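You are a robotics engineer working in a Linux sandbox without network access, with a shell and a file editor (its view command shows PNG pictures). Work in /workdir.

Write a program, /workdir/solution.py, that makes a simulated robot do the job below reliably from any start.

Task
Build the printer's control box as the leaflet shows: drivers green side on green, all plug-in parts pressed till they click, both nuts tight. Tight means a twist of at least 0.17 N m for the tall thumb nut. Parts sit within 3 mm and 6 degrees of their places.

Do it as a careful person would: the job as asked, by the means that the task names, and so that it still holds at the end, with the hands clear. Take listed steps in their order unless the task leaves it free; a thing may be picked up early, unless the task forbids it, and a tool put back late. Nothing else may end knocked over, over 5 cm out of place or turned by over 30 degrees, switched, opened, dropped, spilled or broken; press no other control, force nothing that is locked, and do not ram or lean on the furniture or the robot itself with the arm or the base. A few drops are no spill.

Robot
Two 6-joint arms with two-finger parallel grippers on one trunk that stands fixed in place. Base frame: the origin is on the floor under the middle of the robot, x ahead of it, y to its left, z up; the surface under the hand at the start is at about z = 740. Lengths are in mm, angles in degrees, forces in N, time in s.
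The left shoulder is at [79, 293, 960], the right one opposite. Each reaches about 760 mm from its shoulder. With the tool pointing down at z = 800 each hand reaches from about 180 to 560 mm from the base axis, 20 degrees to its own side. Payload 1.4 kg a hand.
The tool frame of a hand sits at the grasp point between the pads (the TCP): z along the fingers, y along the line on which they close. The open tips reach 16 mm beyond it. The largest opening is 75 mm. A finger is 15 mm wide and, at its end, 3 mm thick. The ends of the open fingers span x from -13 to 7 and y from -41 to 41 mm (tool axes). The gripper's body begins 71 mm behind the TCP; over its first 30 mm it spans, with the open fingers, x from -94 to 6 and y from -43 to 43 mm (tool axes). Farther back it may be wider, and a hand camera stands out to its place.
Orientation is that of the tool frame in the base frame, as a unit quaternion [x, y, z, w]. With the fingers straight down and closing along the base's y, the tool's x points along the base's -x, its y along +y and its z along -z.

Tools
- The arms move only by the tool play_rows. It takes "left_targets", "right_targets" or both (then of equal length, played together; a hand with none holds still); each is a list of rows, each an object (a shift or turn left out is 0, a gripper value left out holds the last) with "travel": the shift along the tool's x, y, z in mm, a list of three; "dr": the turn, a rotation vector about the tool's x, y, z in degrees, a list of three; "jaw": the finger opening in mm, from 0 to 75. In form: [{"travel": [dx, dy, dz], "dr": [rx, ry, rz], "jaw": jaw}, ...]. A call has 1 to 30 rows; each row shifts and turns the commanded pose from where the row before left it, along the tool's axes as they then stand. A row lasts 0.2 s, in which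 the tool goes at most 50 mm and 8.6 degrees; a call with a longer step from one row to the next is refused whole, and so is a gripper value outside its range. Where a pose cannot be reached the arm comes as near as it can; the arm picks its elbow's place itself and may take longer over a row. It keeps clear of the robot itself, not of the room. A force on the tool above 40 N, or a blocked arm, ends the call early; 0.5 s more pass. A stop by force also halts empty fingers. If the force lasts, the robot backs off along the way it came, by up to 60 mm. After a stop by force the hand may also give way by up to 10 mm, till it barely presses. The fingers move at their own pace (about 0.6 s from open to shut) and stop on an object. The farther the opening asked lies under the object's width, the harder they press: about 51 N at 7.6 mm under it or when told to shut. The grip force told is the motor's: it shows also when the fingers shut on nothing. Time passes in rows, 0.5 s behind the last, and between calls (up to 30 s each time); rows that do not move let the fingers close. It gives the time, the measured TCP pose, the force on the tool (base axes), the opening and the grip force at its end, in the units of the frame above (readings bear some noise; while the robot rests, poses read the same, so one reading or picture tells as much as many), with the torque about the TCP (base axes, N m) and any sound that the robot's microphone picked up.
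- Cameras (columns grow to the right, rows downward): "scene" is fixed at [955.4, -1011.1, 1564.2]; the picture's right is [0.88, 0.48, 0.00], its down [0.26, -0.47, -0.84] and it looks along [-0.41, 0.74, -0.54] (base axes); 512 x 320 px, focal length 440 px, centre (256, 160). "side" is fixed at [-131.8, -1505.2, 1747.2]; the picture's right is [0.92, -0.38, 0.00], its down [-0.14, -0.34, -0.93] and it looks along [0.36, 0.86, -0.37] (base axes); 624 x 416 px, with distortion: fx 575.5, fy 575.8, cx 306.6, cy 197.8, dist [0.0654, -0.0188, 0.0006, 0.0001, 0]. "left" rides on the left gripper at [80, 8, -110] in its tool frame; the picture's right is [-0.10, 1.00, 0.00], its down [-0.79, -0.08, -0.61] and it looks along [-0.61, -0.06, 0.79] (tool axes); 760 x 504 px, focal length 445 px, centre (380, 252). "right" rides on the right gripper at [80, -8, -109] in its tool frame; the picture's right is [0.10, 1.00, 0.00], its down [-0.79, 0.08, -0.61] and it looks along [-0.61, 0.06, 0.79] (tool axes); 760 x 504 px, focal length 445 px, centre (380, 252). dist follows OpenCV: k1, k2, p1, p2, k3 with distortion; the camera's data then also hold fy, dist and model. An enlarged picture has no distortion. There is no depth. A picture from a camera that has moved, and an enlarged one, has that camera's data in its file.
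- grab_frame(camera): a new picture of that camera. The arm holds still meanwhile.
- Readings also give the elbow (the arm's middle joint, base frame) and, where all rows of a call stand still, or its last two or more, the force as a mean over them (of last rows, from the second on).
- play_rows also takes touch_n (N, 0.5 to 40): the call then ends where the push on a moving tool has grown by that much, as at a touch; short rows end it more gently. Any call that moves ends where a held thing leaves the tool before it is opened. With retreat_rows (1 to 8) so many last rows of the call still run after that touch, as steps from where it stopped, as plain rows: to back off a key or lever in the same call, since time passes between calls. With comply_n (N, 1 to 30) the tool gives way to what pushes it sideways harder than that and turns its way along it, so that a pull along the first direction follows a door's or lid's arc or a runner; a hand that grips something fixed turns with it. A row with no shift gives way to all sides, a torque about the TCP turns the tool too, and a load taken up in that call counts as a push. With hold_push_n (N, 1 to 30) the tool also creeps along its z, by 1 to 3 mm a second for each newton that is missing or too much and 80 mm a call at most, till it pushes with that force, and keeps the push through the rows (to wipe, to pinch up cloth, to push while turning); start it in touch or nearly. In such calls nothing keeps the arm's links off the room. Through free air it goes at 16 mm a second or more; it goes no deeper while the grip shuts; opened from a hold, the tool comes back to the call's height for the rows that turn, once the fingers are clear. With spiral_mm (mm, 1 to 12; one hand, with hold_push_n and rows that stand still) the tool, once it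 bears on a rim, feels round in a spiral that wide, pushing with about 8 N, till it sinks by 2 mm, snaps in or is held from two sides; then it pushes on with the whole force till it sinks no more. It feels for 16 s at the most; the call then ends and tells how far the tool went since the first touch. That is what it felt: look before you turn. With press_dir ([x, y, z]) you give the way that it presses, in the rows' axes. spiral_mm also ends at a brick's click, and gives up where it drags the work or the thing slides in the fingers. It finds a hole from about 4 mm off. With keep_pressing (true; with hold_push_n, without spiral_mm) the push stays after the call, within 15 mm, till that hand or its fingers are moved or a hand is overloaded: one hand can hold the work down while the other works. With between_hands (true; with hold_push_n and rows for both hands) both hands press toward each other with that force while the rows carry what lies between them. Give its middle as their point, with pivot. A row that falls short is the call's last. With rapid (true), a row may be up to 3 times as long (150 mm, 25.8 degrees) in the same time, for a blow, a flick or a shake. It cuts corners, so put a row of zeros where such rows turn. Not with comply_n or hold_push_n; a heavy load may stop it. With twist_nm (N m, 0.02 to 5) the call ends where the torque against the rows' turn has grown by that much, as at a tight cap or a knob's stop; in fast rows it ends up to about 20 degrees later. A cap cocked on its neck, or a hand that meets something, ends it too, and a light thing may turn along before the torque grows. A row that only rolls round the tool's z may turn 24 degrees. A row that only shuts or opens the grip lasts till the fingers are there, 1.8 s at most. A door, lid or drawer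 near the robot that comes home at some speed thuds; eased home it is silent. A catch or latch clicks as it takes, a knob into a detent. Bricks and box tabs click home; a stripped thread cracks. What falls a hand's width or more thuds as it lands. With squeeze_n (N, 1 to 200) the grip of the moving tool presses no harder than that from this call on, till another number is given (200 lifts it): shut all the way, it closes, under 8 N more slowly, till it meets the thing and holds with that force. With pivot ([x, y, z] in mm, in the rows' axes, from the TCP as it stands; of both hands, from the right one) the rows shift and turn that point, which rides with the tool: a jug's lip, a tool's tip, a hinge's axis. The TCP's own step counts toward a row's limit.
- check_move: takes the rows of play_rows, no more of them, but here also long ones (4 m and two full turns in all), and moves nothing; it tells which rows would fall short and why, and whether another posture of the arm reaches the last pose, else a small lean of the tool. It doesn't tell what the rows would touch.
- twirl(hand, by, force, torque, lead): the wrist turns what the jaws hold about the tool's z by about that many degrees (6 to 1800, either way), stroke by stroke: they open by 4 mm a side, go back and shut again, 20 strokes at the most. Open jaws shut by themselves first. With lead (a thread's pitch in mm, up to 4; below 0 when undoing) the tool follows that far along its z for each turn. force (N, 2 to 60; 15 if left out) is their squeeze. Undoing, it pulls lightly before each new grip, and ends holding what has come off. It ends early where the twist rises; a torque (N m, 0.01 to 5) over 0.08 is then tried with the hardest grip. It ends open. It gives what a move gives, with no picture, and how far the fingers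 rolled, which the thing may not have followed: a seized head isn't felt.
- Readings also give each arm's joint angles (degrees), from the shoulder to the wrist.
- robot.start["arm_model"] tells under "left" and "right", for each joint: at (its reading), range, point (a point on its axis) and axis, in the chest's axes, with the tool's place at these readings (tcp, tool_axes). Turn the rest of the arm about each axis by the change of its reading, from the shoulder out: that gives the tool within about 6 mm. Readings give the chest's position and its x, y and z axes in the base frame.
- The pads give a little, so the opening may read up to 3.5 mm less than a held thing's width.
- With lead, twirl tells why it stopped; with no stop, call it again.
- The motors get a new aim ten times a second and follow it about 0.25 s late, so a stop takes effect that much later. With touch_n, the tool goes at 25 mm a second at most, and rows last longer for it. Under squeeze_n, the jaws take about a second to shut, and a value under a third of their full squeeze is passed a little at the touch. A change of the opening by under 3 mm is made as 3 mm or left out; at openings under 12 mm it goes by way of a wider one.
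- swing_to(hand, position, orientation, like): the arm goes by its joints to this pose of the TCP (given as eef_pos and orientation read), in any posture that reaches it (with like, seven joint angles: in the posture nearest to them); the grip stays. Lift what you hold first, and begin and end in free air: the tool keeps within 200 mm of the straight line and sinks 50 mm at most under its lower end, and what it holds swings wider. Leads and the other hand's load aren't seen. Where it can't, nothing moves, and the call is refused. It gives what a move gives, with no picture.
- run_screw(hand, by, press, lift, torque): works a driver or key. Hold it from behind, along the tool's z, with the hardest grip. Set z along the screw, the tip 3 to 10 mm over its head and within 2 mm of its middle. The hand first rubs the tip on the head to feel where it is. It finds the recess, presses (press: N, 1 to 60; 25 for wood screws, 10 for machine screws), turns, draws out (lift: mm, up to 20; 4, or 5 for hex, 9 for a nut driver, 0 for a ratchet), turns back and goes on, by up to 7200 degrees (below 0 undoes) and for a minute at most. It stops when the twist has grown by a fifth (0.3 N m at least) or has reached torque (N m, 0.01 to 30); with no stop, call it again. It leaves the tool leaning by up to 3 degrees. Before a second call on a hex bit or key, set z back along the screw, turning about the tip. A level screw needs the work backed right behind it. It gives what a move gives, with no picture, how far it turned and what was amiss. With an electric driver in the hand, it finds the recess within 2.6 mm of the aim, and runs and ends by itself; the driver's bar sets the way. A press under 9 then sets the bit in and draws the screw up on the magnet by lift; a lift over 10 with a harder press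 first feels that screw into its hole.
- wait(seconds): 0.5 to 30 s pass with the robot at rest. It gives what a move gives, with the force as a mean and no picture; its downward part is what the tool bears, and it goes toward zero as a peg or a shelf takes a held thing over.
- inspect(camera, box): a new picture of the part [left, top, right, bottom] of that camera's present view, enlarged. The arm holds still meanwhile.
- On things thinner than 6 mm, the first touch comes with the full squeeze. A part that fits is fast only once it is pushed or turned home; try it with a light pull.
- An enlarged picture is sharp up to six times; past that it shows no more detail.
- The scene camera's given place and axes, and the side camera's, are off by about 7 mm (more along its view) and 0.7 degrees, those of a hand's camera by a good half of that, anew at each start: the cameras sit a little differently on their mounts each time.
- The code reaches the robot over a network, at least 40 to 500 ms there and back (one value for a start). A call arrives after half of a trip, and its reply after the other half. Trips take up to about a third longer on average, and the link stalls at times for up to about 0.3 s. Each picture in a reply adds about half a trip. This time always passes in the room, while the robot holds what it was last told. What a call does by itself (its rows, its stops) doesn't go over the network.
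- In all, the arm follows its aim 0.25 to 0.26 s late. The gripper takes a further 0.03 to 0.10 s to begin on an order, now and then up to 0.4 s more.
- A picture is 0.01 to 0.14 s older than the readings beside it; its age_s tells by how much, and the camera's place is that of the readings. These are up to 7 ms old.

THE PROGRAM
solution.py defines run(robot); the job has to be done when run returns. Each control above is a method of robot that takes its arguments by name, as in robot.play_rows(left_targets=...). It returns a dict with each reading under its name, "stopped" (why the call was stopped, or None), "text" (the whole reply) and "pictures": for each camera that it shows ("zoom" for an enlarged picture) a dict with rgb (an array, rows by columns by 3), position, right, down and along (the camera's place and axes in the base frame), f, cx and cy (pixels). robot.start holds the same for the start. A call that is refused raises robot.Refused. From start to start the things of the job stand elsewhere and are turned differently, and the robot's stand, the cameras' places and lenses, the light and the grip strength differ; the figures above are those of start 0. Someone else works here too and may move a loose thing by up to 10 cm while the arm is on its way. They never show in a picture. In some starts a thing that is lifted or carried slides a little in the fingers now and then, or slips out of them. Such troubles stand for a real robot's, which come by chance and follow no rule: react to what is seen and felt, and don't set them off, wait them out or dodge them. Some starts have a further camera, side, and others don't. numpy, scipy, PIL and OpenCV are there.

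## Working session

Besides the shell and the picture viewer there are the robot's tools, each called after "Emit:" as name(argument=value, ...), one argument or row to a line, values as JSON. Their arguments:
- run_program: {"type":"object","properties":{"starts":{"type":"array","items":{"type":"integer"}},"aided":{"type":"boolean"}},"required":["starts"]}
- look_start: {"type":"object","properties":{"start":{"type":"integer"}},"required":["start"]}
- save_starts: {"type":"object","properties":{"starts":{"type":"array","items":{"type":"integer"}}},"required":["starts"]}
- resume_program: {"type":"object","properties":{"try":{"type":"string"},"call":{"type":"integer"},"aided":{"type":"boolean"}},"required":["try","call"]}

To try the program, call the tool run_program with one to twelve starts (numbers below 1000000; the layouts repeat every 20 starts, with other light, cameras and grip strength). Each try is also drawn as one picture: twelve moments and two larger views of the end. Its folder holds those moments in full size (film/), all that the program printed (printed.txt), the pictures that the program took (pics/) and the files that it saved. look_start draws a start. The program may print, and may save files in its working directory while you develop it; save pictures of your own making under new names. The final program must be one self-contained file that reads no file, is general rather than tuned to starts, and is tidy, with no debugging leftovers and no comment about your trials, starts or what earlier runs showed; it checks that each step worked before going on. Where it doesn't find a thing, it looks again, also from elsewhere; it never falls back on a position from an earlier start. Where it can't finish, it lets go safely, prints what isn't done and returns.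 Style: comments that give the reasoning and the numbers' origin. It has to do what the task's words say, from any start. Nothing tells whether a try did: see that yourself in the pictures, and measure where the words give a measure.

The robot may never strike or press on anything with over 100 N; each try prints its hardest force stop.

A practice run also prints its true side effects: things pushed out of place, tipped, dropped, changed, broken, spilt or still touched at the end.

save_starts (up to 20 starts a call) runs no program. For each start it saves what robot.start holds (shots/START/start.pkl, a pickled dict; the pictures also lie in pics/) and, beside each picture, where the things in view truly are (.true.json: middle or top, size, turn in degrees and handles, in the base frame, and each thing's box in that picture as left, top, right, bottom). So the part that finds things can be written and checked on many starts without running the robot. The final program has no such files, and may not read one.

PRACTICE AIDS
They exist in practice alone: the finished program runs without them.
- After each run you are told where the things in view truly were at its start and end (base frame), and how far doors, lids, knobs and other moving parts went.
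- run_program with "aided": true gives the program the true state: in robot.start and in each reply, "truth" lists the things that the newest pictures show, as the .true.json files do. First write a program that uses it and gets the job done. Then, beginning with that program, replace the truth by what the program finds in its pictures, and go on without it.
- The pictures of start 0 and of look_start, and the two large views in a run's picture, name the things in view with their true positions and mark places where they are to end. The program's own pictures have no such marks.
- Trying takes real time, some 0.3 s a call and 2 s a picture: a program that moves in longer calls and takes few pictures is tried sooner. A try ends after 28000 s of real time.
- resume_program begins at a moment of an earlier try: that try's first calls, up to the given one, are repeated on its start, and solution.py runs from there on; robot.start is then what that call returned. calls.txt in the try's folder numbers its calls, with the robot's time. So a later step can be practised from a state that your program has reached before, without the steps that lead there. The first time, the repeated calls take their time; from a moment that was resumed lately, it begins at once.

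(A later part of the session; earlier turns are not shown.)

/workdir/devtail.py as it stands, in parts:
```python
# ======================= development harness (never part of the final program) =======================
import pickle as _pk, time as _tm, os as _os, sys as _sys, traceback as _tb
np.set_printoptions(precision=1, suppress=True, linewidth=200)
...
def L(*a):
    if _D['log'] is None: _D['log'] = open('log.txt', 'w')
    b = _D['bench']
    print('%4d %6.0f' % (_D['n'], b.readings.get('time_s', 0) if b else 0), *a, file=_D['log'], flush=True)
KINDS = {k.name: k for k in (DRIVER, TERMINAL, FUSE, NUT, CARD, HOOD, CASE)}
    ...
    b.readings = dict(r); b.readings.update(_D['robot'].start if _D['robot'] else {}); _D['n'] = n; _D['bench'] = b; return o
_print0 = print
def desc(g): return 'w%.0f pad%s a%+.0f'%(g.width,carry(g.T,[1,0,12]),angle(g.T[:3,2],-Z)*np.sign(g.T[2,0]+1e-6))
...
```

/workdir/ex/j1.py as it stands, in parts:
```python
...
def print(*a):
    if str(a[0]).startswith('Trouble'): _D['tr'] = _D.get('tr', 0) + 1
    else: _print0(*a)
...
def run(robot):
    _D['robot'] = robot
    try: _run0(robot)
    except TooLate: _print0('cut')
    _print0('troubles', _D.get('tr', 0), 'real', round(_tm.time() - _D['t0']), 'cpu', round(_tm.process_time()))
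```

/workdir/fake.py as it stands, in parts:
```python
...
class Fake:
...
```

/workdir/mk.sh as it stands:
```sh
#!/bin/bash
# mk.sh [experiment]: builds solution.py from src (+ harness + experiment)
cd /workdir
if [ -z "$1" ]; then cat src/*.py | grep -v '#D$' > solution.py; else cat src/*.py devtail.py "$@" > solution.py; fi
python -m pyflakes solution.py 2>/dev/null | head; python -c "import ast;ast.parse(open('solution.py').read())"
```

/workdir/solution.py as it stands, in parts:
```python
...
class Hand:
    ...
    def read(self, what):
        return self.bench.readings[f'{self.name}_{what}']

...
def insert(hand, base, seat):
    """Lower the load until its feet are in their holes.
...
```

```bash
cd /workdir && cat src/90_job.py
```

```text
# ---------------------------------------------------------------------------
# The job
# ---------------------------------------------------------------------------

WANTED = {CASE: 1, CARD: 1, HOOD: 1, DRIVER: 4, TERMINAL: 1, FUSE: 1, NUT: 2}


class Job:
    TRIES = 14

    def __init__(self, robot):
        self.bench, self.done, self.staged = Bench(robot), 0, None

    def known(self, kind):
        """The parts of a kind that have been found; if none is loose, look for more first."""
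        bench = self.bench
        if all(part in bench.built for part in bench.parts if part.kind is kind):
            survey(bench, {kind: sum(part.kind is kind for part in bench.parts) + 1})
        parts = [part for part in bench.parts if part.kind is kind and part not in bench.built]
        if not parts:
            raise Trouble(f'no {kind.name} is to be found')
        return parts

    def built(self, kind):
        return next(part for part in self.bench.built if part.kind is kind)

    def find_again(self, part):
        """Search for a lost part, first near where it was."""
        bench = self.bench
        if part in bench.built:
            part.lost, part = False, bench.top
            part.lost = True
        count = sum(other.kind is part.kind and not other.lost for other in bench.parts)
        if survey(bench, {part.kind: count + 1}, near=part.middle):
            raise Trouble(f'the {part.kind.name} is not to be found again')
        found = bench.parts.pop()
        twin = min(part.kind.twins, key=lambda twin: gap(found.T @ twin, part.T)[1])
        if max(gap(found.T @ twin, part.T)) > 20:
            part.failed = []
        bench.move(part, found.T @ twin)
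        part.lost, part.votes = False, found.votes

    def put_aside(self, hand):
        """Set the load down on the freest ground that this hand reaches, and let go."""
        bench, part = self.bench, hand.load
        places = CELLS[(CELLS[:, 0] > 370) & (CELLS[:, 0] < bench.ground[:, 0].max() - 60) & (np.abs(CELLS[:, 1]) < 330)]
        taken = np.vstack([carry(other.T, other.kind.bulk.points) for other in bench.parts if other is not part])
        free = np.minimum(norm(places[:, None, :2] - taken[:, :2], axis=2).min(1), part.kind.shape.radius + 60)
        turns = ATTITUDES[tilt_of(ATTITUDES) < 25]
        poses = stack(np.tile(turns, (len(places), 1, 1)), np.repeat(places + 40 * Z, len(turns), axis=0))
        tipped = tilt_of(poses @ inv(hand.hold.T) @ flip(X)) * (not part.kind.small)
        T = poses[(reach_cost(hand, poses) + tilt_of(poses) / 5 + tipped - np.repeat(free, len(turns))).argmin()]
        hand.other.withdraw()
        hand.travel(shift((TABLE + 35 - carry(T, hand.extent)[:, 2].min()) * Z) @ T)
        push(hand, 3, rows=25)
        part.lost = True
        release(hand)

    def recover(self):
        """After trouble, make sure of what the hands hold and of where the parts are."""
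        for hand in self.bench.hands:
            if hand.load and hand.opening < 0.8:
                hand.load.lost, hand.load = True, None
            if hand.load:
                lift(hand)
                try:
                    check_load(hand)
                except Trouble:
                    self.put_aside(hand)
        for part in [part for part in self.bench.parts if part.lost]:
            if part.lost:
                self.find_again(part)

    def attempt(self, step, *arguments):
        for tries in range(self.TRIES):
            try:
                if tries or any(part.lost for part in self.bench.parts):
                    self.recover()
                return step(*arguments)
            except Trouble as trouble:
                print(f'Trouble: {trouble}')
                L('TROUBLE', trouble)  #D
        raise Trouble(f'gave up after {self.TRIES} tries')

    def stage_case(self):
        """The hands can point straight down only near the robot. Pull the case there by an ear, if need be."""
        bench = self.bench
        bench.built = bench.built or self.known(CASE)
        case, steps = self.built(CASE), STEPS[self.done:]
        loads = [(self.known(kind)[0], seat) for kind, _, seat in steps if not kind.small]
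        for moves in range(3):
            options = case_options(bench, case, loads, [seat for kind, _, seat in steps if kind is NUT])
            move, work, hand, i, goal = min(options, key=lambda option: option[0] * (1 + 2 * moves) + option[1])
            L('stage', options[0][1], move, work, hand and hand.name, goal[:3, 3], heading(goal[:3, 0]))  #D
            if hand is None:
                break
            hand.other.withdraw()
            take(hand, case, Grasp(pick_options(hand, case)[1][i], CASE.grasps[i].width))
            start, held = case.T, inv(case.T) @ hand.T
            goal = shift((start - goal)[2, 3] * Z) @ goal
            n = int(max(gap(start, goal)[0] / 12, gap(start, goal)[1] / 4)) + 1
            way = [blend(start, goal, (k + 1) / n) for k in range(n)]
            try:
                hand.follow([T @ held for T in way], pace=20)
                hand.settle(goal @ held, 4, tries=1)
                hand.play([{}] * 5, comply_n=1)
            finally:
                # Whatever lay close to the way may have been pushed along.
                for part in bench.parts:
                    part.lost |= min(CASE.bulk.clearance(carry(inv(T), part.corners)).min() for T in way) < 15
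                case.lost = True
                let_go(hand, 50)
            self.recover()
        self.staged = case.T

    def rehearse(self, hand, base, T):
        """A large part will hide the case. So measure that now, with the empty hand just over pose T."""
        hand.other.withdraw()
        hand.travel(shift(40 * Z) @ T)
        hand.set_jaws(75)
        inner = self.bench.built[1:2]
        if not all(hand.measure(part, 14, (8, 3)) for part in inner or [base]):
            base.lost = True
            raise Trouble(f'the {base.kind.name} is not where it was')
        hand.measure(base, 3, (2, 1))

    def pick_best(self, kind, base, seat):
        """Pick the part, hand and grasp that lead to the seat most easily."""
        bench, options = self.bench, []
        for part in self.known(kind):
            to_go = costs_to_go(bench, part, base.T @ seat)
            for hand in bench.hands:
                costs, poses = pick_options(hand, part)
                i = (costs + to_go[hand]).argmin()
                options.append((costs[i] + to_go[hand][i], hand, part, Grasp(poses[i], kind.grasps[i].width)))
        cost, hand, part, grasp = min(options, key=lambda option: option[0])
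        if not np.isfinite(cost):
            part.lost = True
            raise Trouble(f'no way shows to take the {kind.name}')
        L('pick', kind.name, '%.1f' % cost, hand.name, part.middle, desc(grasp))  #D
        if not kind.small:
            twin = finish_options(hand, part, [grasp], base.T @ seat)[1][0]
            self.rehearse(hand, base, base.T @ seat @ twin @ grasp.T)
        pick(hand, part, grasp)
        return hand

    def fetch(self, kind, base, seat):
        """Get a part into a hand, held so that it can be set in. Returns the hand, and the seat as the part fits it."""
        bench = self.bench
        hand = next((hand for hand in bench.hands if hand.load), None) or self.pick_best(kind, base, seat)
        part = hand.load
        for _ in range(5):
            costs, twins = finish_options(hand, part, [hand.hold], base.T @ seat)
            onward = np.full(1, np.inf)
            if kind.small:
                onward = pass_costs([hand.hold], kind.grasps)[0] + costs_to_go(bench, part, base.T @ seat)[hand.other]
                onward += [6 * sum(map(grasp.likeness, part.failed)) for grasp in kind.grasps]
            L('holding', desc(hand.hold), 'finish %.1f onward %.1f' % (costs[0], onward.min()))  #D
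            if costs[0] + 12 * sum(map(hand.hold.likeness, part.failed)) <= min(onward.min(), 45):
                return hand, seat @ twins[0]
            poses, options = meeting_poses(hand), [(np.inf, None, None)]
            for i in np.argsort(onward)[:min(16, np.isfinite(onward).sum())]:
                cost, T = meeting(hand, poses, inv(hand.hold.T) @ kind.grasps[i].T)
                options.append((onward[i] + cost, kind.grasps[i], T))
            cost, grasp, T = min(options, key=lambda option: option[0])
            if grasp is None:
                break
            L('pass %.1f' % cost, desc(grasp), T[:3, 3], T[:3, 2] * 100)  #D
            hand_over(hand, grasp, T)
            hand = hand.other
        self.put_aside(hand)
        raise Trouble(f'the {kind.name} could not be turned in the hands')

    def set_in(self, kind, base, seat):
        """Fetch a part, set it on its seat and let go. Returns the hand, the part and the seat as the part fits it."""
        hand, seat = self.fetch(kind, base, seat)
        checkpoint(self, 'holding ' + kind.name)  #D
        part, self.bench.heard = hand.load, ''
        insert(hand, base, seat)
        checkpoint(self, 'inserted ' + kind.name)  #D
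        if kind is NUT:
            wind(hand, part.T, FIRST_TURN, hold_push_n=3, press_dir=hand.downward)
        elif kind.small:
            press_home(hand)
        release(hand)
        return hand, part, seat

    def plug(self, kind, base, seat):
        hand, part, seat = self.set_in(kind, base, seat)
        # The small parts have clicked, and that is surer than a picture.
        if not sits(hand, part, base, seat) and not kind.small:
            part.lost = True
            raise Trouble(f'the {kind.name} does not sit in its place')
        part.T = base.T @ seat
        self.bench.built.append(part)

    def fasten(self, kind, hood, seat):
        """Start a nut, unless that has been done. Then one hand holds the box down while the other turns the nut."""
        bench = self.bench
        if bench.built[-1].kind is not kind or gap(bench.built[-1].T, hood.T @ seat)[0] > 20:
            _, nut, _ = self.set_in(kind, hood, seat)
            nut.T = hood.T @ seat @ shift(6 * Z)
            bench.built.append(nut)
            checkpoint(self, 'started')  #D
        nut, (cost, hand, grasp, stroke, holder) = bench.built[-1], fastening_plan(bench, hood.T, seat)
        if not np.isfinite(cost):
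            self.stage_case()
            raise Trouble('the hands do not reach the nut')
        L('tighten', cost, hand.name, stroke, tilt_of(grasp), holder[:3, 3], holder[:3, 2] * 100)  #D
        hand.withdraw()
        try:
            hold_down(hand.other, holder)
            screw_down(hand, nut, hood, seat, grasp, stroke)
            nut.T = hood.T @ seat
            extra(hand, nut, hood, seat, grasp, stroke)  #D
        finally:
            for each in (hand, hand.other):
                with contextlib.suppress(Trouble):
                    lift(each)
                    each.withdraw()

    def install(self, kind, base_kind, seat):
        """One step of the leaflet. Should the box have been moved, it may first have to be pulled back."""
        if not any(hand.load for hand in self.bench.hands) and max(gap(self.staged, self.built(CASE).T)) > 30:
            self.stage_case()
        (self.fasten if kind is NUT else self.plug)(kind, self.built(base_kind), seat)

    def prepare(self):
        self.attempt(calibrate_on_card, self.bench)
        self.attempt(survey, self.bench, WANTED)
        checkpoint(self, 'surveyed')  #D
        self.attempt(self.stage_case)
        checkpoint(self, 'staged')  #D

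    def build(self):
        for step in STEPS[self.done:]:
            self.attempt(self.install, *step)
            self.done += 1
            checkpoint(self, 'done %d' % self.done)  #D

    def clear_hands(self):
        for hand in self.bench.hands:
            with contextlib.suppress(Trouble):
                if hand.load:
                    self.put_aside(hand)
                hand.withdraw()


def run(robot):
    job = Job(robot)
    try:
        job.prepare()
        job.build()
        print('The control box is built.')
    except Trouble as trouble:
        print(f'Stopped: {trouble}. Not done: {", ".join(kind.name for kind, _, _ in STEPS[job.done:])}.')
    finally:
        job.clear_hands()
```

```bash
cd /workdir && cat src/50_parts.py; cat lo.sh rs.sh; cat ed.py
```

```text
# ---------------------------------------------------------------------------
# The gripper and the parts. Sizes that the task doesn't give are measured in enlarged pictures.
# ---------------------------------------------------------------------------

TIP = 16
# A finger's cross sections: z, least x, and the inner and outer y beyond half the opening.
SECTIONS = [(TIP, -4.8, -0.2, 1.9), (14.8, -6.3, -0.2, 2.4), (7, -13.1, 0, 3.8), (-10, -28, 0.5, 6.8),
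            (-34.5, -51, 2.4, 17.2), (-58, -94, 5.6, 27.4), (-71, -94, 5.6, 27.4)]


def finger_solids(opening, play=0):
    """Both fingers in the tool's frame; with play, all that they sweep in opening by that much a side."""
    rings = [[[x, opening / 2 + y, z] for x in (least, 5.8 if z == TIP else 6.84 + z / 97) for y in (inner, outer + play)]
             for z, least, inner, outer in SECTIONS]
    return [(BLACK, np.vstack(rings[a:b]) * [1, side, 1])
            for side in (1, -1) for a, b in ((0, 3), (2, 4), (3, 5), (4, 7))]


@functools.lru_cache(None)
def fingers(opening):
    """The fingers and their rail, as the cameras see them."""
    return Shape(finger_solids(opening) + [box(BLACK, (-94, 16), 150, (-100, -64))], step=2)


@functools.lru_cache(None)
def gripper(opening, play=0):
    """Fingers, body, wrist and camera, for clearances. Its skin is a cloud of points, each with the
    slack that it needs: an error of aim grows with the distance from the fingertips."""
    solids = finger_solids(opening, play) + [box(BLACK, (-94, 6), 86, (-170, -71)),
                                             box(BLACK, (6, 64), 30, (-135, -100)),
                                             box(BLACK, (62, 98), 46, (-128, -92))]
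    shape = Shape(solids, step=50)
    skin = [(a + b) / 2 for _, corners in solids for a, b in itertools.combinations_with_replacement(corners, 2)]
    skin = np.array(skin)
    away = norm(skin - TIP * Z, axis=1) - opening / 2
    keep = np.unique((skin / (1.5 + 0.15 * away[:, None])).round() * 1000 + (away[:, None] // 12), axis=0,
                     return_index=True)[1]
    shape.skin, shape.slack = skin[keep], 0.08 * np.maximum(away[keep] - 10, 0)
    return shape


class Grasp:
    """The tool's pose in a part's frame, the part's width there, and how far the fingertips overlap it."""

    def __init__(self, T, width, depth=4, cost=0):
        self.T, self.width, self.depth, self.cost = T, width, depth, cost

    def likeness(self, other):
        """From 0 to 1: how far the fingers come to the same spots, and from the same side."""
        near = norm(carry(self.T, 12 * Z) - carry(other.T, 12 * Z)) < 4
        return (abs(self.T[:3, 1] @ other.T[:3, 1]) > 0.8) * (0.7 * near + 0.3 * (gap(self.T, other.T)[1] < 35))


class Kind:
    """What is known of one kind of part. In its own frame it stands as it does when built in.

    colours, area  tell its spot in a picture (mm2).
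    grips          are (closing axis, width, point between the pads, how far the tips pass it, cost).
    foot, entry    a corner of what has to find its holes, and how high the part rests if that misses.
    twins, mimics  are turns that change nothing, and turns that change little.
    handed         it would go in either way round, but only one is right.
    bulk           is a coarse shape for clearances.
    lean           is how far (degrees) the tool may lean in setting the part in its place.
    phases         are the turns about its axis in which a lobed, otherwise round part may show.
    least          is the edge quality that a true fit has at the least; more edges, more chance hits.
    """

    def __init__(self, name, solids, colours, area, grips, foot=(0, 0, 0), entry=0, twins=(), mimics=(),
                 handed=False, bulk=None, lean=33, phases=(0,), least=0.25, step=1, upright=False):
        self.name, self.colours, self.area, self.grips = name, colours, area, grips
        self.feet, self.entry = np.array([[x, y, 1] for x in (-1, 1) for y in (-1, 1)]) * foot, entry
        self.twins, self.mimics, self.handed = [np.eye(4), *twins], mimics, handed
        self.lean, self.least = lean, least
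        self.looks = [Shape([(colour, carry(spin(degrees * Z), corners)) for colour, corners in solids], step, upright)
                      for degrees in phases]
        self.shape = self.looks[0]
        self.bulk = Shape(bulk or solids, step=3)
        self.templates = Templates(self.shape)
        self.small = bool(self.shape.radius < LARGE)

    def accepts(self, found):
        return found.quality > self.least and found.agreement > 0.48 and found.count > 20

    def pinched(self, grasp):
        """The grasp as the shut pads leave it: they centre the part and line it up."""
        T = grasp.T @ shift(12 * Z)
        axis = max((*np.eye(3), *-np.eye(3)), key=lambda axis: axis @ T[:3, 1])
        point = next(point for _, width, point, _, _ in self.grips if width == grasp.width)
        T = pose(align(T[:3, 1], axis) @ T[:3, :3], T[:3, 3] + axis * ((point - T[:3, 3]) @ axis))
        return Grasp(T @ shift(-12 * Z), grasp.width, grasp.depth)

    def grasps(self):
        """Each grip from all sides, 15 degrees apart, where the fingers touch nothing else of the part."""
        found = []
        for (axis, width, point, depth, cost), side, degrees in itertools.product(self.grips, (1, -1), range(0, 360, 15)):
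            along = turn(axis * degrees) @ np.roll(axis, 1)
            T = pose(np.c_[np.cross(side * axis, along), side * axis, along], point) @ shift([-1, 0, depth - TIP])
            hand = gripper(width + 1)
            if min(self.bulk.clearance(carry(T, hand.skin + Z)).min(),
                   hand.clearance(carry(inv(T), self.bulk.points) - Z).min()) > 0:
                found.append(Grasp(T, width, depth, cost))
        return found


def flip(axis, height=0):
    """Half a turn about an axis through (0, 0, height)."""
    return shift(height * Z) @ spin(180 * axis) @ shift(-height * Z)


ROWS = ((-6.35, GREEN), (6.35, BLACK))
BAYS = (-42, -14, 14, 42)
HOLES = list(itertools.product((-59, 59), (-35, 35)))
STUDS = (-86, 86)

# The small parts have their origin where they meet their socket's top.
DRIVER = Kind(
    'motor driver',
    [box(PURPLE, 15.45, 20.3, (2.46, 4.08)), box(BLUE, 12.95, 13.87, (4.1, 6.1))]
    + [box(BLUE, around(2.99 * k, 1), 13.87, (6.1, 16.9)) for k in range(-2, 3)]
    + [box(colour, around(x, 2.75), 20.3, z) for x, colour in ROWS for z in ((0, 2.46), (4.08, 4.64))]
    + [box(GOLD, around(x, 0.73), around(2.54 * (k - 3.5), 0.73), (-6.05, 0)) for x, _ in ROWS for k in range(8)],
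    (BLUE, PURPLE), (40, 2000),
    [(X, 12.95, (0, 0, 12), 4, 0), (Y, 13.87, (0, 0, 12), 4, 0), (X, 15.45, (0, 0, 0), 4.5, 0), (Y, 20.3, (0, 0, 0), 4.5, 0)],
    foot=(6.35, 8.9, -6.05), entry=6.05, mimics=[flip(Z)], handed=True,
    bulk=[box(BLUE, 12.95, 13.87, (4.1, 16.9)), box(PURPLE, 15.45, 20.3, (0, 4.6)), box(GOLD, 13.4, 18.5, (-6.05, 0))])

TERMINAL = Kind(
    'terminal block',
    [box(ORANGE, 21.8, 11.1, (0, 14.05), 0.65),
     (ORANGE, np.vstack([box(0, 20.35, 7.1, (-6.55, 0))[1], box(0, 19.3, 6.05, (-7.55, 0))[1][::2]]))]
    + [box(GREY, around(5.08 * (k - 1.5), 3.44), around(y, 0.2), around(5.53, 5.2)) for k in range(4) for y in (-5.55, 5.55)]
    + [rod(GREY, 5.08 * (k - 1.5), 0, (3.4, 13.95), (3.4, 14.15), sides=12) for k in range(4)],
    (ORANGE,), (60, 1200),
    [(X, 21.8, (0, 0, 9.5), 4, 0), (Y, 11.1, (0, 0, 9.5), 4, 0), (X, 21.8, (0, 0, 0), 4, 0), (Y, 11.1, (0, 0, 0), 4, 1)],
    foot=(9.7, 3, -7.55), entry=7.55, twins=[flip(Z)], mimics=[flip(X, 3.25)],
    bulk=[box(ORANGE, 21.8, 11.1, (0, 14.05)), box(ORANGE, 20.35, 7.1, (-7.55, 0))])

FUSE = Kind(
    'fuse',
    [box(RED, 19, 5, (0, 12.4), 0.4)] + [box(GREY, around(x, 5.3), 0.7, (-6.55, 0)) for x in (-4.68, 4.68)],
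    (RED,), (25, 700),
    # Held by its faces it shows edge-on to the camera, which then can't tell how it leans.
    [(X, 19, (0, 0, 8), 3, 0), (X, 19, (0, 0, 1), 3, 0), (Y, 5, (0, 0, 8.5), 3.5, 14), (Y, 5, (0, 0, 1), 3, 15),
     (Z, 18.95, (0, 0, 2.9), 3, 24)],
    foot=(7.3, 0, -6.55), entry=6.55, twins=[flip(Z)], mimics=[flip(X, 6.2)],
    bulk=[box(RED, 19, 5, (0, 12.4)), box(GREY, 14.7, 0.7, (-6.55, 0))])

# The knob has ten lobes; every other one of them together make a convex solid.
KNOB = np.array([turn((lobe + a) * Z) @ [11.5 + 0.5 * np.cos(np.radians(10 * a)) - bevel, 0, z]
                 for lobe in range(0, 360, 72) for a in (-9, -4, 4, 9) for bevel, z in ((0.5, 31), (0, 31.5), (0, 41), (1, 42))])
NUT = Kind(
    'thumb nut',
    [rod(GOLD, 0, 0, (13, 0), (14, 0.5), (14, 32), sides=24), (GREY, KNOB), (GREY, KNOB @ turn(36 * Z)),
     rod(BLACK, 0, 0, (7, -0.1), (7, 42.1))],
    (GOLD,), (60, 1000),
    [(axis, width, (0, 0, z), depth, 0) for axis in (X, Y) for width, z, depth in ((14, 7, 5), (14, 21, 5), (24, 36, 6))],
    entry=9, twins=[spin(degrees * Z) for degrees in range(30, 360, 30)], mimics=[spin(12 * Z), spin(24 * Z)],
    bulk=[rod(GOLD, 0, 0, (14, 0), (14, 31), sides=12), rod(GREY, 0, 0, (24, 31), (24, 42), sides=12)],
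    phases=(0, -12, 12))

# The card has its origin on top of its board. A thin plate on each socket draws the socket's mouth.
SOCKETS = ([(colour, bay + x, 22, 4.2, 22, 2.5, 20.5) for bay in BAYS for x, colour in ROWS]
           + [(ORANGE, -38, -22, 24.2, 11.2, 22.2, 9.2), (BLACK, 38, -20, 21.3, 7.9, 16.7, 3.2)])
SOCKET_TOP = 8.5
CARD = Kind(
    'card',
    [box(GREEN, 128, 80, (-1.6, 0))]
    + [box(colour, around(x, w), around(y, d), (0, SOCKET_TOP - 0.06)) for colour, x, y, w, d, _, _ in SOCKETS]
    + [box(colour, around(x, w), around(y, d), (8.3, SOCKET_TOP)) for colour, x, y, _, _, w, d in SOCKETS]
    + [rod(GREY, bay, 22, (6.1, 4.9), (6.1, 5.2)) for bay in BAYS]
    + [box(BLACK, around(3.14 * k, 1.24), around(-12, 19.7), (0, 15.9)) for k in range(-3, 4)]
    + [rod(GREY, x, y, (4.4, -0.1), (4.4, 0.06), sides=12) for x, y in HOLES],
    (GREEN,), (2500, 20000),
    [(X, 20.1, (0, -12, 9), 4, 0), (Y, 19.7, (0, -12, 9), 4, 3)],
    foot=(59, 35, -1.6), entry=6,
    bulk=[box(GREEN, 128, 80, (-1.6, 0)), box(BLACK, 101, around(22, 22), (0, SOCKET_TOP)),
          box(BLACK, 20.1, around(-12, 19.7), (0, 15.9))]
    + [box(colour, around(x, w), around(y, d), (0, SOCKET_TOP)) for colour, x, y, w, d, _, _ in SOCKETS[-2:]],
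    lean=48, least=0.3, step=1.5)

HOOD = Kind(
    'hood',
    [box(TEAL, 144, 96, (0, 34), 0.6), box(BLACK, 40, 40, (32, 46), 1.4), rod(GREY, 0, 0, (11.6, 45.9), (11.6, 46.1))]
    + [box(BLACK, around(side * x, 2), 60, (33.9, 34.1)) for side in (-1, 1) for x in range(34, 59, 6)]
    + [rod(TEAL, x, 0, (22, 0), (22, 6), sides=24) for x in STUDS],
    (TEAL,), (4000, 40000),
    [(axis, 40, (0, 0, z), 3, cost + more) for axis, cost in ((X, 0), (Y, 3)) for z, more in ((39, 0), (41.5, 1))],
    foot=(86, 0, 0), entry=15, twins=[flip(Z)],
    bulk=[box(TEAL, 144, 96, (0, 34)), box(BLACK, 40, 40, (34, 45.5)), box(TEAL, 194, 22, (0, 6))],
    lean=48, least=0.36, step=2, upright=True)

# The case has its origin on the table, and is known by its yellow bar.
RIM = 14
CASE = Kind(
    'case',
    [box(GREY, 144, 96, (2, 6)), box(GOLD, 60, (-57, -48), (2, 12), 0.4)]
    + [box(GREY, 144, (45 * s, 48 * s), (6, RIM)) for s in (-1, 1)]
    + [box(GREY, (69 * s, 72 * s), 90, (6, RIM)) for s in (-1, 1)]
    + [box(GREY, (72 * s, 98 * s), 24, (2, RIM)) for s in (-1, 1)]
    + [rod(UNKNOWN, x, 0, (6, RIM), (6, 28), (4, 29)) for x in STUDS]
    + [rod(GREY, x, y, (8, 6), (8, 12)) for x, y in HOLES]
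    + [rod(GOLD, x, y, (3.15, 12), (3.15, 16.5), (1.5, 18), sides=12) for x, y in HOLES],
    (GOLD,), (200, 1500),
    [(Y, 24, (x, 0, 9), 4, 0) for x in (-88, 88)],
    bulk=[box(BLACK, 144, (-57, 48), (0, RIM)), box(BLACK, 196, 24, (0, RIM))]
    + [box(GREY, around(x, 6), 6, (RIM, 29)) for x in STUDS],
    lean=48, least=0.38, step=1.5, upright=True)

# The leaflet's steps in their order: which part goes on which, and its seat there.
CARD_SEAT, HOOD_SEAT, NUT_SEATS = shift(13.6 * Z), shift(RIM * Z), [shift([x, 0, 6]) for x in STUDS]
STEPS = ([(CARD, CASE, CARD_SEAT)]
         + [(DRIVER, CARD, shift([bay, 22, SOCKET_TOP])) for bay in BAYS]
         + [(TERMINAL, CARD, shift([-38, -22, SOCKET_TOP])), (FUSE, CARD, shift([38, -20, SOCKET_TOP]))]
         + [(HOOD, CASE, HOOD_SEAT)]
         + [(NUT, HOOD, seat) for seat in NUT_SEATS])
#!/bin/bash
# lo.sh run [from [to]] [-m]: the log without (or with -m: with) the motion lines
f=$(ls -d /workdir/runs/$1)/log.txt; a=${2:-0}; b=${3:-99999}
awk -v a=$a -v b=$b -v m=$4 '$1>=a && $1<=b && (m=="-m" || $3!=".")' $f | sed 's/array//g; s/np.float64//g; s/  */ /g; s/\[ /[/g; s/ \]/]/g' | cut -c1-${W:-190}
#!/bin/bash
# rs.sh try call [experiment]: builds a solution that resumes from that checkpoint
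cd /workdir; echo "CK='/workdir/runs/$1/ck/$2.pkl'" > /tmp/ck.py; ./mk.sh /tmp/ck.py ${3:-ex/r.py}
def sub(f, old, new, n=1):
    import glob
    p=glob.glob('/workdir/src/%s*'%f)[0];s=open(p).read()
    assert s.count(old)>=1,('missing',old)
    assert n!=1 or s.count(old)==1,('many',old)
    open(p,'w').write(s.replace(old,new))
def between(f, start, end, new):
    import glob
    p=glob.glob('/workdir/src/%s*'%f)[0];s=open(p).read()
    a=s.index(start);b=s.index(end,a+1) if end else len(s)
    open(p,'w').write(s[:a]+new+s[b:])
```

```bash
cd /workdir && export OMP_NUM_THREADS=1 && python - <<'E'
s=open('devtail.py').read()
s=s.replace("import pickle as _pk,","import builtins as _bi, pickle as _pk,").replace("    print('%4d %6.0f'","    _bi.print('%4d %6.0f'").replace("_print0 = print","_print0 = _bi.print")
open('devtail.py','w').write(s)
s=open('ex/j1.py').read()
s=s.replace("    except TooLate: _print0('cut')\n","    except TooLate: _print0('cut')\n    except Exception as e: L('CRASH', _tb.format_exc()); _print0('CRASH', repr(e)[:100])\n")
open('ex/j1.py','w').write(s)
E
./mk.sh ex/j1.py
cat > smoke.py <<'E'
import os,sys,time
os.makedirs('/tmp/smoke',exist_ok=True);sys.path.insert(0,'/workdir');os.chdir('/tmp/smoke')
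from fake import Fake
G={'__name__':'sol'};exec(compile(open('/workdir/solution.py').read(),'solution.py','exec'),G)
G['Job'].TRIES=1
t=time.time();G['run'](Fake(G));print('ok',time.time()-t)
E
timeout 500 python smoke.py; tail -5 /tmp/smoke/log.txt; df -h /workdir | tail -1
```

```text
SKIP 0 Trouble('gave up after 1 tries')
cut
troubles 1 real 4 cpu 4
ok 3.688524007797241
  38     71    .  l 15 d [138.3 -22.   44.1]   at [250. 440. 970.] F [-0.3  0.1 -0.3] w 75.0  
  39     77    .  r 27 d [-188.4    2.9  -63.1]   at [ 324.9 -175.   974.1] F [0.5 0.2 0.4] w 75.0  
  40     77 TROUBLE the card could not be seen well enough to calibrate the arms
  40     77 SKIP Trouble('gave up after 1 tries') 
  41     82    .  r 27 d [186.   18.7  67.3]   at [ 250. -440.  970.] F [0.5 0.2 0.4] w 75.0  
/dev/vda        252G  2.1G   80G   3% /
```

Emit:
run_program(
  starts=[0,1,2,3,4,5,6,8],
  aided=true,
)

```text
start 0: the program ran to its end; ended at 2208 s after 1149 calls; force stops 0; side effects: none; picture: runs/022_start0/film.png
truly, at the start (base frame, mm): controller case middle [560.0, 50.0, 754.0], turned -90.0 degrees; controller card middle [543.0, -188.0, 760.0], turned -13.0 degrees; fan hood middle [494.0, 377.0, 768.0], turned -105.0 degrees; motor driver middle [449.0, -290.0, 757.0], turned -75.0 degrees; motor driver middle [406.0, -347.0, 757.0], turned -7.0 degrees; motor driver middle [450.0, -318.0, 757.0], turned 61.0 degrees; motor driver middle [572.0, -282.0, 748.0], turned -150.0 degrees; flat fuse middle [362.0, -220.0, 749.0], turned -52.0 degrees; terminal block middle [401.0, -269.0, 757.0], turned -86.0 degrees; tall thumb nut middle [506.0, 180.0, 754.0], turned -73.0 degrees; tall thumb nut middle [353.0, 366.0, 756.0], turned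 106.0 degrees; fan hood board middle [439.0, 330.0, 743.0], turned -90.0 degrees; circuit parts board middle [459.0, -235.0, 747.0], turned -86.0 degrees
truly, at the end (base frame, mm): controller case middle [414.0, 68.0, 754.0], turned -153.0 degrees; controller card middle [416.0, 64.0, 761.0], turned -153.0 degrees; fan hood middle [416.0, 63.0, 776.0], turned -153.0 degrees; motor driver middle [439.0, 51.0, 768.0], turned -152.0 degrees; motor driver middle [463.0, 64.0, 768.0], turned -152.0 degrees; motor driver middle [414.0, 38.0, 768.0], turned -152.0 degrees; motor driver middle [389.0, 25.0, 768.0], turned -152.0 degrees; terminal block middle [440.0, 101.0, 765.0], turned 27.0 degrees; tall thumb nut middle [394.0, 229.0, 756.0], turned 101.0 degrees; tall thumb nut middle [493.0, 104.0, 785.0], turned -43.0 degrees; fan hood board middle [443.0, 329.0, 743.0], turned -90.0 degrees; circuit parts board middle [461.0, -235.0, 747.0], turned -87.0 degrees
cut
troubles 19 real 6656 cpu 768

start 1: the program ran to its end; ended at 2696 s after 1239 calls; force stops 3, the hardest at 58 N; side effects: laundry bowl was pushed out of place; picture: runs/022_start1/film.png
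truly, at the start (base frame, mm): controller case middle [533.0, 95.0, 754.0], turned 83.0 degrees; controller card middle [558.0, -97.0, 759.0], turned -170.0 degrees; fan hood middle [476.0, 491.0, 768.0], turned 131.0 degrees; motor driver middle [416.0, -279.0, 754.0], turned -150.0 degrees; motor driver middle [432.0, -310.0, 754.0], turned 79.0 degrees; motor driver middle [500.0, -238.0, 758.0], turned -147.0 degrees; motor driver middle [416.0, -222.0, 754.0], turned -168.0 degrees; flat fuse middle [509.0, -336.0, 745.0], turned 12.0 degrees; terminal block middle [570.0, -310.0, 745.0], turned -15.0 degrees; tall thumb nut middle [469.0, 335.0, 756.0], turned -82.0 degrees; tall thumb nut middle [435.0, 254.0, 756.0], turned 26.0 degrees; fan hood board middle [438.0, 378.0, 743.0], turned -92.0 degrees; circuit parts board middle [460.0, -180.0, 747.0], turned -90.0 degrees; orange t-shirt middle [661.0, -472.0, 776.0], its own corners (two of the hem, then the upper outer ends) [[665.0, -551.0, 745.0], [657.0, -479.0, 745.0], [759.0, -423.0, 745.0], [584.0, -527.0, 745.0]], the middle of its top edge [683.0, -388.0, 749.0], 21% lying open; laundry bin middle [670.0, -475.0, 782.0], turned 0.0 degrees
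truly, at the end (base frame, mm): controller case middle [398.0, 97.0, 754.0], turned 68.0 degrees; controller card middle [394.0, 98.0, 761.0], turned 68.0 degrees; fan hood middle [395.0, 98.0, 776.0], turned 68.0 degrees; motor driver middle [379.0, 119.0, 768.0], turned 68.0 degrees; motor driver middle [456.0, -296.0, 754.0], turned 81.0 degrees; motor driver middle [522.0, -224.0, 758.0], turned -147.0 degrees; flat fuse middle [510.0, -337.0, 743.0], turned 10.0 degrees; terminal block middle [589.0, -307.0, 745.0], turned -1.0 degrees; tall thumb nut middle [472.0, 335.0, 756.0], turned -24.0 degrees; tall thumb nut middle [437.0, 252.0, 756.0], turned -32.0 degrees; fan hood board middle [438.0, 378.0, 743.0], turned -92.0 degrees; circuit parts board middle [481.0, -166.0, 747.0], turned -89.0 degrees
SKIP 1 Trouble('gave up after 14 tries')
SKIP 2 Trouble('gave up after 14 tries')
SKIP 5 Trouble('gave up after 14 tries')
SKIP 6 Trouble('gave up after 14 tries')
cut
troubles 71 real 6608 cpu 720

start 2: the program ran to its end; ended at 2327 s after 1043 calls; force stops 0; side effects: none; picture: runs/022_start2/film.png
truly, at the start (base frame, mm): controller case middle [454.0, 158.0, 754.0], turned -168.0 degrees; controller card middle [464.0, -9.0, 762.0], turned 37.0 degrees; fan hood middle [429.0, 502.0, 768.0], turned 84.0 degrees; motor driver middle [475.0, -168.0, 758.0], turned 50.0 degrees; motor driver middle [396.0, -258.0, 755.0], turned 159.0 degrees; motor driver middle [385.0, -230.0, 757.0], turned -13.0 degrees; motor driver middle [408.0, -214.0, 756.0], turned -179.0 degrees; flat fuse middle [347.0, -121.0, 749.0], turned -12.0 degrees; terminal block middle [350.0, -163.0, 757.0], turned -87.0 degrees; tall thumb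 nut middle [271.0, 316.0, 753.0], turned -165.0 degrees; tall thumb nut middle [370.0, 321.0, 756.0], turned -39.0 degrees; fan hood board middle [362.0, 412.0, 743.0], turned -87.0 degrees; orange t-shirt middle [611.0, -422.0, 776.0], its own corners (two of the hem, then the upper outer ends) [[616.0, -501.0, 745.0], [607.0, -429.0, 745.0], [709.0, -372.0, 745.0], [534.0, -477.0, 745.0]], the middle of its top edge [634.0, -338.0, 749.0], 21% lying open; circuit parts board middle [408.0, -130.0, 747.0], turned -87.0 degrees; laundry bin middle [620.0, -425.0, 782.0], turned 0.0 degrees
truly, at the end (base frame, mm): controller case middle [390.0, 151.0, 754.0], turned 102.0 degrees; controller card middle [386.0, 149.0, 761.0], turned 102.0 degrees; fan hood middle [386.0, 150.0, 776.0], turned 103.0 degrees; motor driver middle [367.0, 131.0, 768.0], turned 103.0 degrees; motor driver middle [361.0, 158.0, 768.0], turned 102.0 degrees; flat fuse middle [402.0, -106.0, 756.0], turned 111.0 degrees; tall thumb nut middle [270.0, 316.0, 753.0], turned -167.0 degrees; tall thumb nut middle [370.0, 321.0, 756.0], turned -39.0 degrees; fan hood board middle [362.0, 412.0, 743.0], turned -87.0 degrees; circuit parts board middle [416.0, -129.0, 747.0], turned -86.0 degrees; orange t-shirt middle [611.0, -422.0, 776.0], its own corners (two of the hem, then the upper outer ends) [[616.0, -501.0, 745.0], [607.0, -429.0, 745.0], [709.0, -372.0, 745.0], [534.0, -477.0, 745.0]], the middle of its top edge [634.0, -338.0, 749.0], 21% lying open; laundry bin middle [620.0, -425.0, 782.0], turned 0.0 degrees
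SKIP 6 Trouble('gave up after 14 tries')
cut
troubles 26 real 6608 cpu 665

start 3: the program ran to its end; ended at 2152 s after 1026 calls; force stops 0; side effects: control nut1 is still touched; picture: runs/022_start3/film.png
truly, at the start (base frame, mm): controller case middle [504.0, 47.0, 754.0], turned -177.0 degrees; controller card middle [466.0, -130.0, 764.0], turned -107.0 degrees; fan hood middle [411.0, 410.0, 768.0], turned 61.0 degrees; motor driver middle [421.0, -258.0, 757.0], turned -55.0 degrees; motor driver middle [366.0, -318.0, 754.0], turned -41.0 degrees; motor driver middle [392.0, -345.0, 757.0], turned 118.0 degrees; motor driver middle [349.0, -259.0, 748.0], turned -123.0 degrees; flat fuse middle [346.0, -223.0, 743.0], turned 80.0 degrees; terminal block middle [569.0, -249.0, 745.0], turned 94.0 degrees; tall thumb nut middle [344.0, 191.0, 753.0], turned 162.0 degrees; tall thumb nut middle [431.0, 224.0, 756.0], turned 116.0 degrees; circuit parts board middle [460.0, -230.0, 747.0], turned -90.0 degrees; fan hood board middle [441.0, 321.0, 743.0], turned -90.0 degrees
truly, at the end (base frame, mm): controller case middle [287.0, -447.0, 874.0], turned -7.0 degrees; controller card middle [292.0, -443.0, 879.0], turned -7.0 degrees; fan hood middle [300.0, -443.0, 892.0], turned 173.0 degrees; motor driver middle [285.0, -419.0, 892.0], turned -6.0 degrees; motor driver middle [309.0, -422.0, 877.0], turned -7.0 degrees; motor driver middle [262.0, -417.0, 906.0], turned -6.0 degrees; motor driver middle [333.0, -425.0, 862.0], turned -6.0 degrees; flat fuse middle [324.0, -466.0, 864.0], turned 173.0 degrees; terminal block middle [260.0, -461.0, 904.0], turned 174.0 degrees; tall thumb nut middle [375.0, -452.0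, 852.0], turned -130.0 degrees; tall thumb nut middle [232.0, -435.0, 946.0], turned -76.0 degrees; fan hood board middle [443.0, 319.0, 743.0], turned -89.0 degrees; circuit parts board middle [460.0, -230.0, 747.0], turned -90.0 degrees
cut
troubles 2 real 6658 cpu 596

start 4: the program ran to its end; ended at 1957 s after 1115 calls; force stops 1, the hardest at 40 N; side effects: none; picture: runs/022_start4/film.png
truly, at the start (base frame, mm): controller case middle [600.0, 153.0, 754.0], turned 88.0 degrees; controller card middle [549.0, -67.0, 759.0], turned -84.0 degrees; fan hood middle [529.0, 503.0, 768.0], turned -101.0 degrees; motor driver middle [448.0, -149.0, 755.0], turned 164.0 degrees; motor driver middle [389.0, -218.0, 757.0], turned -1.0 degrees; motor driver middle [448.0, -229.0, 757.0], turned 6.0 degrees; motor driver middle [343.0, -194.0, 748.0], turned -108.0 degrees; flat fuse middle [380.0, -32.0, 749.0], turned 109.0 degrees; terminal block middle [570.0, -180.0, 745.0], turned 177.0 degrees; tall thumb nut middle [469.0, 311.0, 756.0], turned 70.0 degrees; tall thumb nut middle [422.0, 546.0, 756.0], turned -146.0 degrees; fan hood board middle [485.0, 447.0, 743.0], turned -101.0 degrees; circuit parts board middle [460.0, -130.0, 747.0], turned -90.0 degrees; orange t-shirt middle [661.0, -422.0, 776.0], its own corners (two of the hem, then the upper outer ends) [[666.0, -501.0, 745.0], [657.0, -429.0, 745.0], [759.0, -372.0, 745.0], [584.0, -477.0, 745.0]], the middle of its top edge [684.0, -338.0, 749.0], 21% lying open; laundry bin middle [670.0, -425.0, 782.0], turned 0.0 degrees
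truly, at the end (base frame, mm): controller case middle [374.0, 148.0, 754.0], turned -94.0 degrees; controller card middle [378.0, 149.0, 761.0], turned -94.0 degrees; fan hood middle [378.0, 149.0, 776.0], turned -94.0 degrees; motor driver middle [403.0, 189.0, 768.0], turned -93.0 degrees; motor driver middle [399.0, 133.0, 768.0], turned -94.0 degrees; motor driver middle [397.0, 105.0, 768.0], turned -93.0 degrees; motor driver middle [401.0, 161.0, 768.0], turned -94.0 degrees; flat fuse middle [356.0, 112.0, 765.0], turned -94.0 degrees; terminal block middle [570.0, -180.0, 745.0], turned 177.0 degrees; tall thumb nut middle [384.0, 234.0, 781.0], turned 135.0 degrees; tall thumb nut middle [373.0, 62.0, 785.0], turned 139.0 degrees; fan hood board middle [484.0, 449.0, 743.0], turned -101.0 degrees; circuit parts board middle [460.0, -130.0, 747.0], turned -90.0 degrees
SKIP 5 Trouble('gave up after 14 tries')
cut
troubles 15 real 6671 cpu 511

start 5: the program ran to its end; ended at 2079 s after 988 calls; force stops 0; side effects: none; picture: runs/022_start5/film.png
truly, at the start (base frame, mm): controller case middle [574.0, 154.0, 754.0], turned -162.0 degrees; controller card middle [611.0, -59.0, 760.0], turned -29.0 degrees; fan hood middle [519.0, 481.0, 768.0], turned -105.0 degrees; motor driver middle [420.0, -262.0, 751.0], turned -148.0 degrees; motor driver middle [449.0, -199.0, 757.0], turned 161.0 degrees; motor driver middle [481.0, -263.0, 757.0], turned -149.0 degrees; motor driver middle [610.0, -204.0, 758.0], turned 104.0 degrees; flat fuse middle [422.0, -8.0, 749.0], turned 121.0 degrees; terminal block middle [489.0, -133.0, 751.0], turned -166.0 degrees; tall thumb nut middle [560.0, 311.0, 756.0], turned 28.0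 degrees; tall thumb nut middle [427.0, 286.0, 752.0], turned -7.0 degrees; fan hood board middle [499.0, 433.0, 743.0], turned -87.0 degrees; circuit parts board middle [525.0, -128.0, 747.0], turned -87.0 degrees
truly, at the end (base frame, mm): controller case middle [405.0, 198.0, 754.0], turned -96.0 degrees; controller card middle [409.0, 197.0, 761.0], turned -96.0 degrees; fan hood middle [409.0, 196.0, 776.0], turned -96.0 degrees; motor driver middle [430.0, 180.0, 768.0], turned -96.0 degrees; motor driver middle [433.0, 208.0, 768.0], turned -96.0 degrees; motor driver middle [436.0, 236.0, 768.0], turned -97.0 degrees; motor driver middle [426.0, 153.0, 768.0], turned -96.0 degrees; flat fuse middle [385.0, 161.0, 765.0], turned -96.0 degrees; terminal block middle [392.0, 237.0, 765.0], turned -96.0 degrees; tall thumb nut middle [419.0, 283.0, 782.0], turned 33.0 degrees; tall thumb nut middle [440.0, 303.0, 752.0], turned 19.0 degrees; fan hood board middle [503.0, 448.0, 743.0], turned -89.0 degrees
cut
troubles 3 real 6679 cpu 583

start 6: the program ran to its end; ended at 1883 s after 958 calls; force stops 1, the hardest at 40 N; side effects: none; picture: runs/022_start6/film.png
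truly, at the start (base frame, mm): controller case middle [484.0, 93.0, 754.0], turned -6.0 degrees; controller card middle [494.0, -106.0, 760.0], turned -61.0 degrees; fan hood middle [381.0, 476.0, 768.0], turned 73.0 degrees; motor driver middle [330.0, -322.0, 757.0], turned -83.0 degrees; motor driver middle [299.0, -192.0, 750.0], turned 2.0 degrees; motor driver middle [308.0, -271.0, 751.0], turned -162.0 degrees; motor driver middle [338.0, -243.0, 757.0], turned -102.0 degrees; flat fuse middle [335.0, -171.0, 749.0], turned -68.0 degrees; terminal block middle [374.0, -284.0, 751.0], turned -168.0 degrees; tall thumb nut middle [355.0, 300.0, 756.0], turned 56.0 degrees; tall thumb nut middle [402.0, 322.0, 756.0], turned 104.0 degrees; circuit parts board middle [409.0, -175.0, 747.0], turned -88.0 degrees; fan hood board middle [419.0, 410.0, 743.0], turned -81.0 degrees
truly, at the end (base frame, mm): controller case middle [390.0, 86.0, 754.0], turned 31.0 degrees; controller card middle [388.0, 90.0, 761.0], turned 32.0 degrees; fan hood middle [388.0, 88.0, 776.0], turned 31.0 degrees; motor driver middle [412.0, 130.0, 768.0], turned 32.0 degrees; motor driver middle [341.0, 86.0, 768.0], turned 31.0 degrees; motor driver middle [365.0, 101.0, 768.0], turned 32.0 degrees; motor driver middle [388.0, 116.0, 768.0], turned 32.0 degrees; flat fuse middle [431.0, 92.0, 765.0], turned 32.0 degrees; terminal block middle [367.0, 51.0, 767.0], turned -149.0 degrees; tall thumb nut middle [314.0, 45.0, 781.0], turned 71.0 degrees; tall thumb nut middle [405.0, 322.0, 756.0], turned 46.0 degrees; fan hood board middle [420.0, 409.0, 743.0], turned -81.0 degrees; circuit parts board middle [408.0, -178.0, 747.0], turned -88.0 degrees; orange t-shirt middle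 [611.0, -472.0, 776.0], its own corners (two of the hem, then the upper outer ends) [[615.0, -551.0, 745.0], [607.0, -479.0, 745.0], [709.0, -423.0, 745.0], [534.0, -527.0, 745.0]], the middle of its top edge [633.0, -388.0, 749.0], 21% lying open; laundry bin middle [620.0, -475.0, 782.0], turned 0.0 degrees
cut
troubles 4 real 6609 cpu 529

start 8: the program ran to its end; ended at 1958 s after 1057 calls; force stops 0; side effects: none; picture: runs/022_start8/film.png
truly, at the start (base frame, mm): controller case middle [465.0, 158.0, 754.0], turned 36.0 degrees; controller card middle [498.0, -27.0, 760.0], turned -172.0 degrees; fan hood middle [410.0, 529.0, 768.0], turned 123.0 degrees; motor driver middle [284.0, -242.0, 748.0], turned -169.0 degrees; motor driver middle [522.0, -190.0, 750.0], turned -3.0 degrees; motor driver middle [511.0, -255.0, 752.0], turned 27.0 degrees; motor driver middle [459.0, -217.0, 758.0], turned -168.0 degrees; flat fuse middle [340.0, 2.0, 749.0], turned -103.0 degrees; terminal block middle [387.0, -139.0, 751.0], turned -52.0 degrees; tall thumb nut middle [392.0, 300.0, 756.0], turned 139.0 degrees; tall thumb nut middle [363.0, 361.0, 752.0], turned -123.0 degrees; orange t-shirt middle [611.0, -422.0, 776.0], its own corners (two of the hem, then the upper outer ends) [[615.0, -501.0, 745.0], [607.0, -429.0, 745.0], [709.0, -373.0, 745.0], [534.0, -477.0, 745.0]], the middle of its top edge [633.0, -338.0, 749.0], 21% lying open; circuit parts board middle [410.0, -130.0, 747.0], turned -90.0 degrees; fan hood board middle [466.0, 430.0, 743.0], turned -92.0 degrees; laundry bin middle [620.0, -425.0, 782.0], turned 0.0 degrees
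truly, at the end (base frame, mm): controller case middle [384.0, 148.0, 754.0], turned -84.0 degrees; controller card middle [388.0, 149.0, 761.0], turned -84.0 degrees; fan hood middle [388.0, 148.0, 776.0], turned 96.0 degrees; motor driver middle [414.0, 109.0, 768.0], turned -84.0 degrees; motor driver middle [411.0, 137.0, 768.0], turned -84.0 degrees; motor driver middle [408.0, 165.0, 768.0], turned -84.0 degrees; motor driver middle [406.0, 193.0, 768.0], turned -84.0 degrees; flat fuse middle [372.0, 109.0, 765.0], turned 96.0 degrees; terminal block middle [362.0, 184.0, 765.0], turned 96.0 degrees; tall thumb nut middle [379.0, 234.0, 785.0], turned -133.0 degrees; tall thumb nut middle [397.0, 63.0, 781.0], turned 85.0 degrees; fan hood board middle [466.0, 431.0, 743.0], turned -92.0 degrees; circuit parts board middle [411.0, -132.0, 747.0], turned -90.0 degrees; orange t-shirt middle [612.0, -423.0, 776.0], its own corners (two of the hem, then the upper outer ends) [[617.0, -502.0, 745.0], [608.0, -430.0, 745.0], [710.0, -373.0, 745.0], [535.0, -479.0, 745.0]], the middle of its top edge [634.0, -339.0, 749.0], 20% lying open; laundry bin middle [621.0, -426.0, 782.0], turned 0.0 degrees
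cut
troubles 3 real 6659 cpu 593
```

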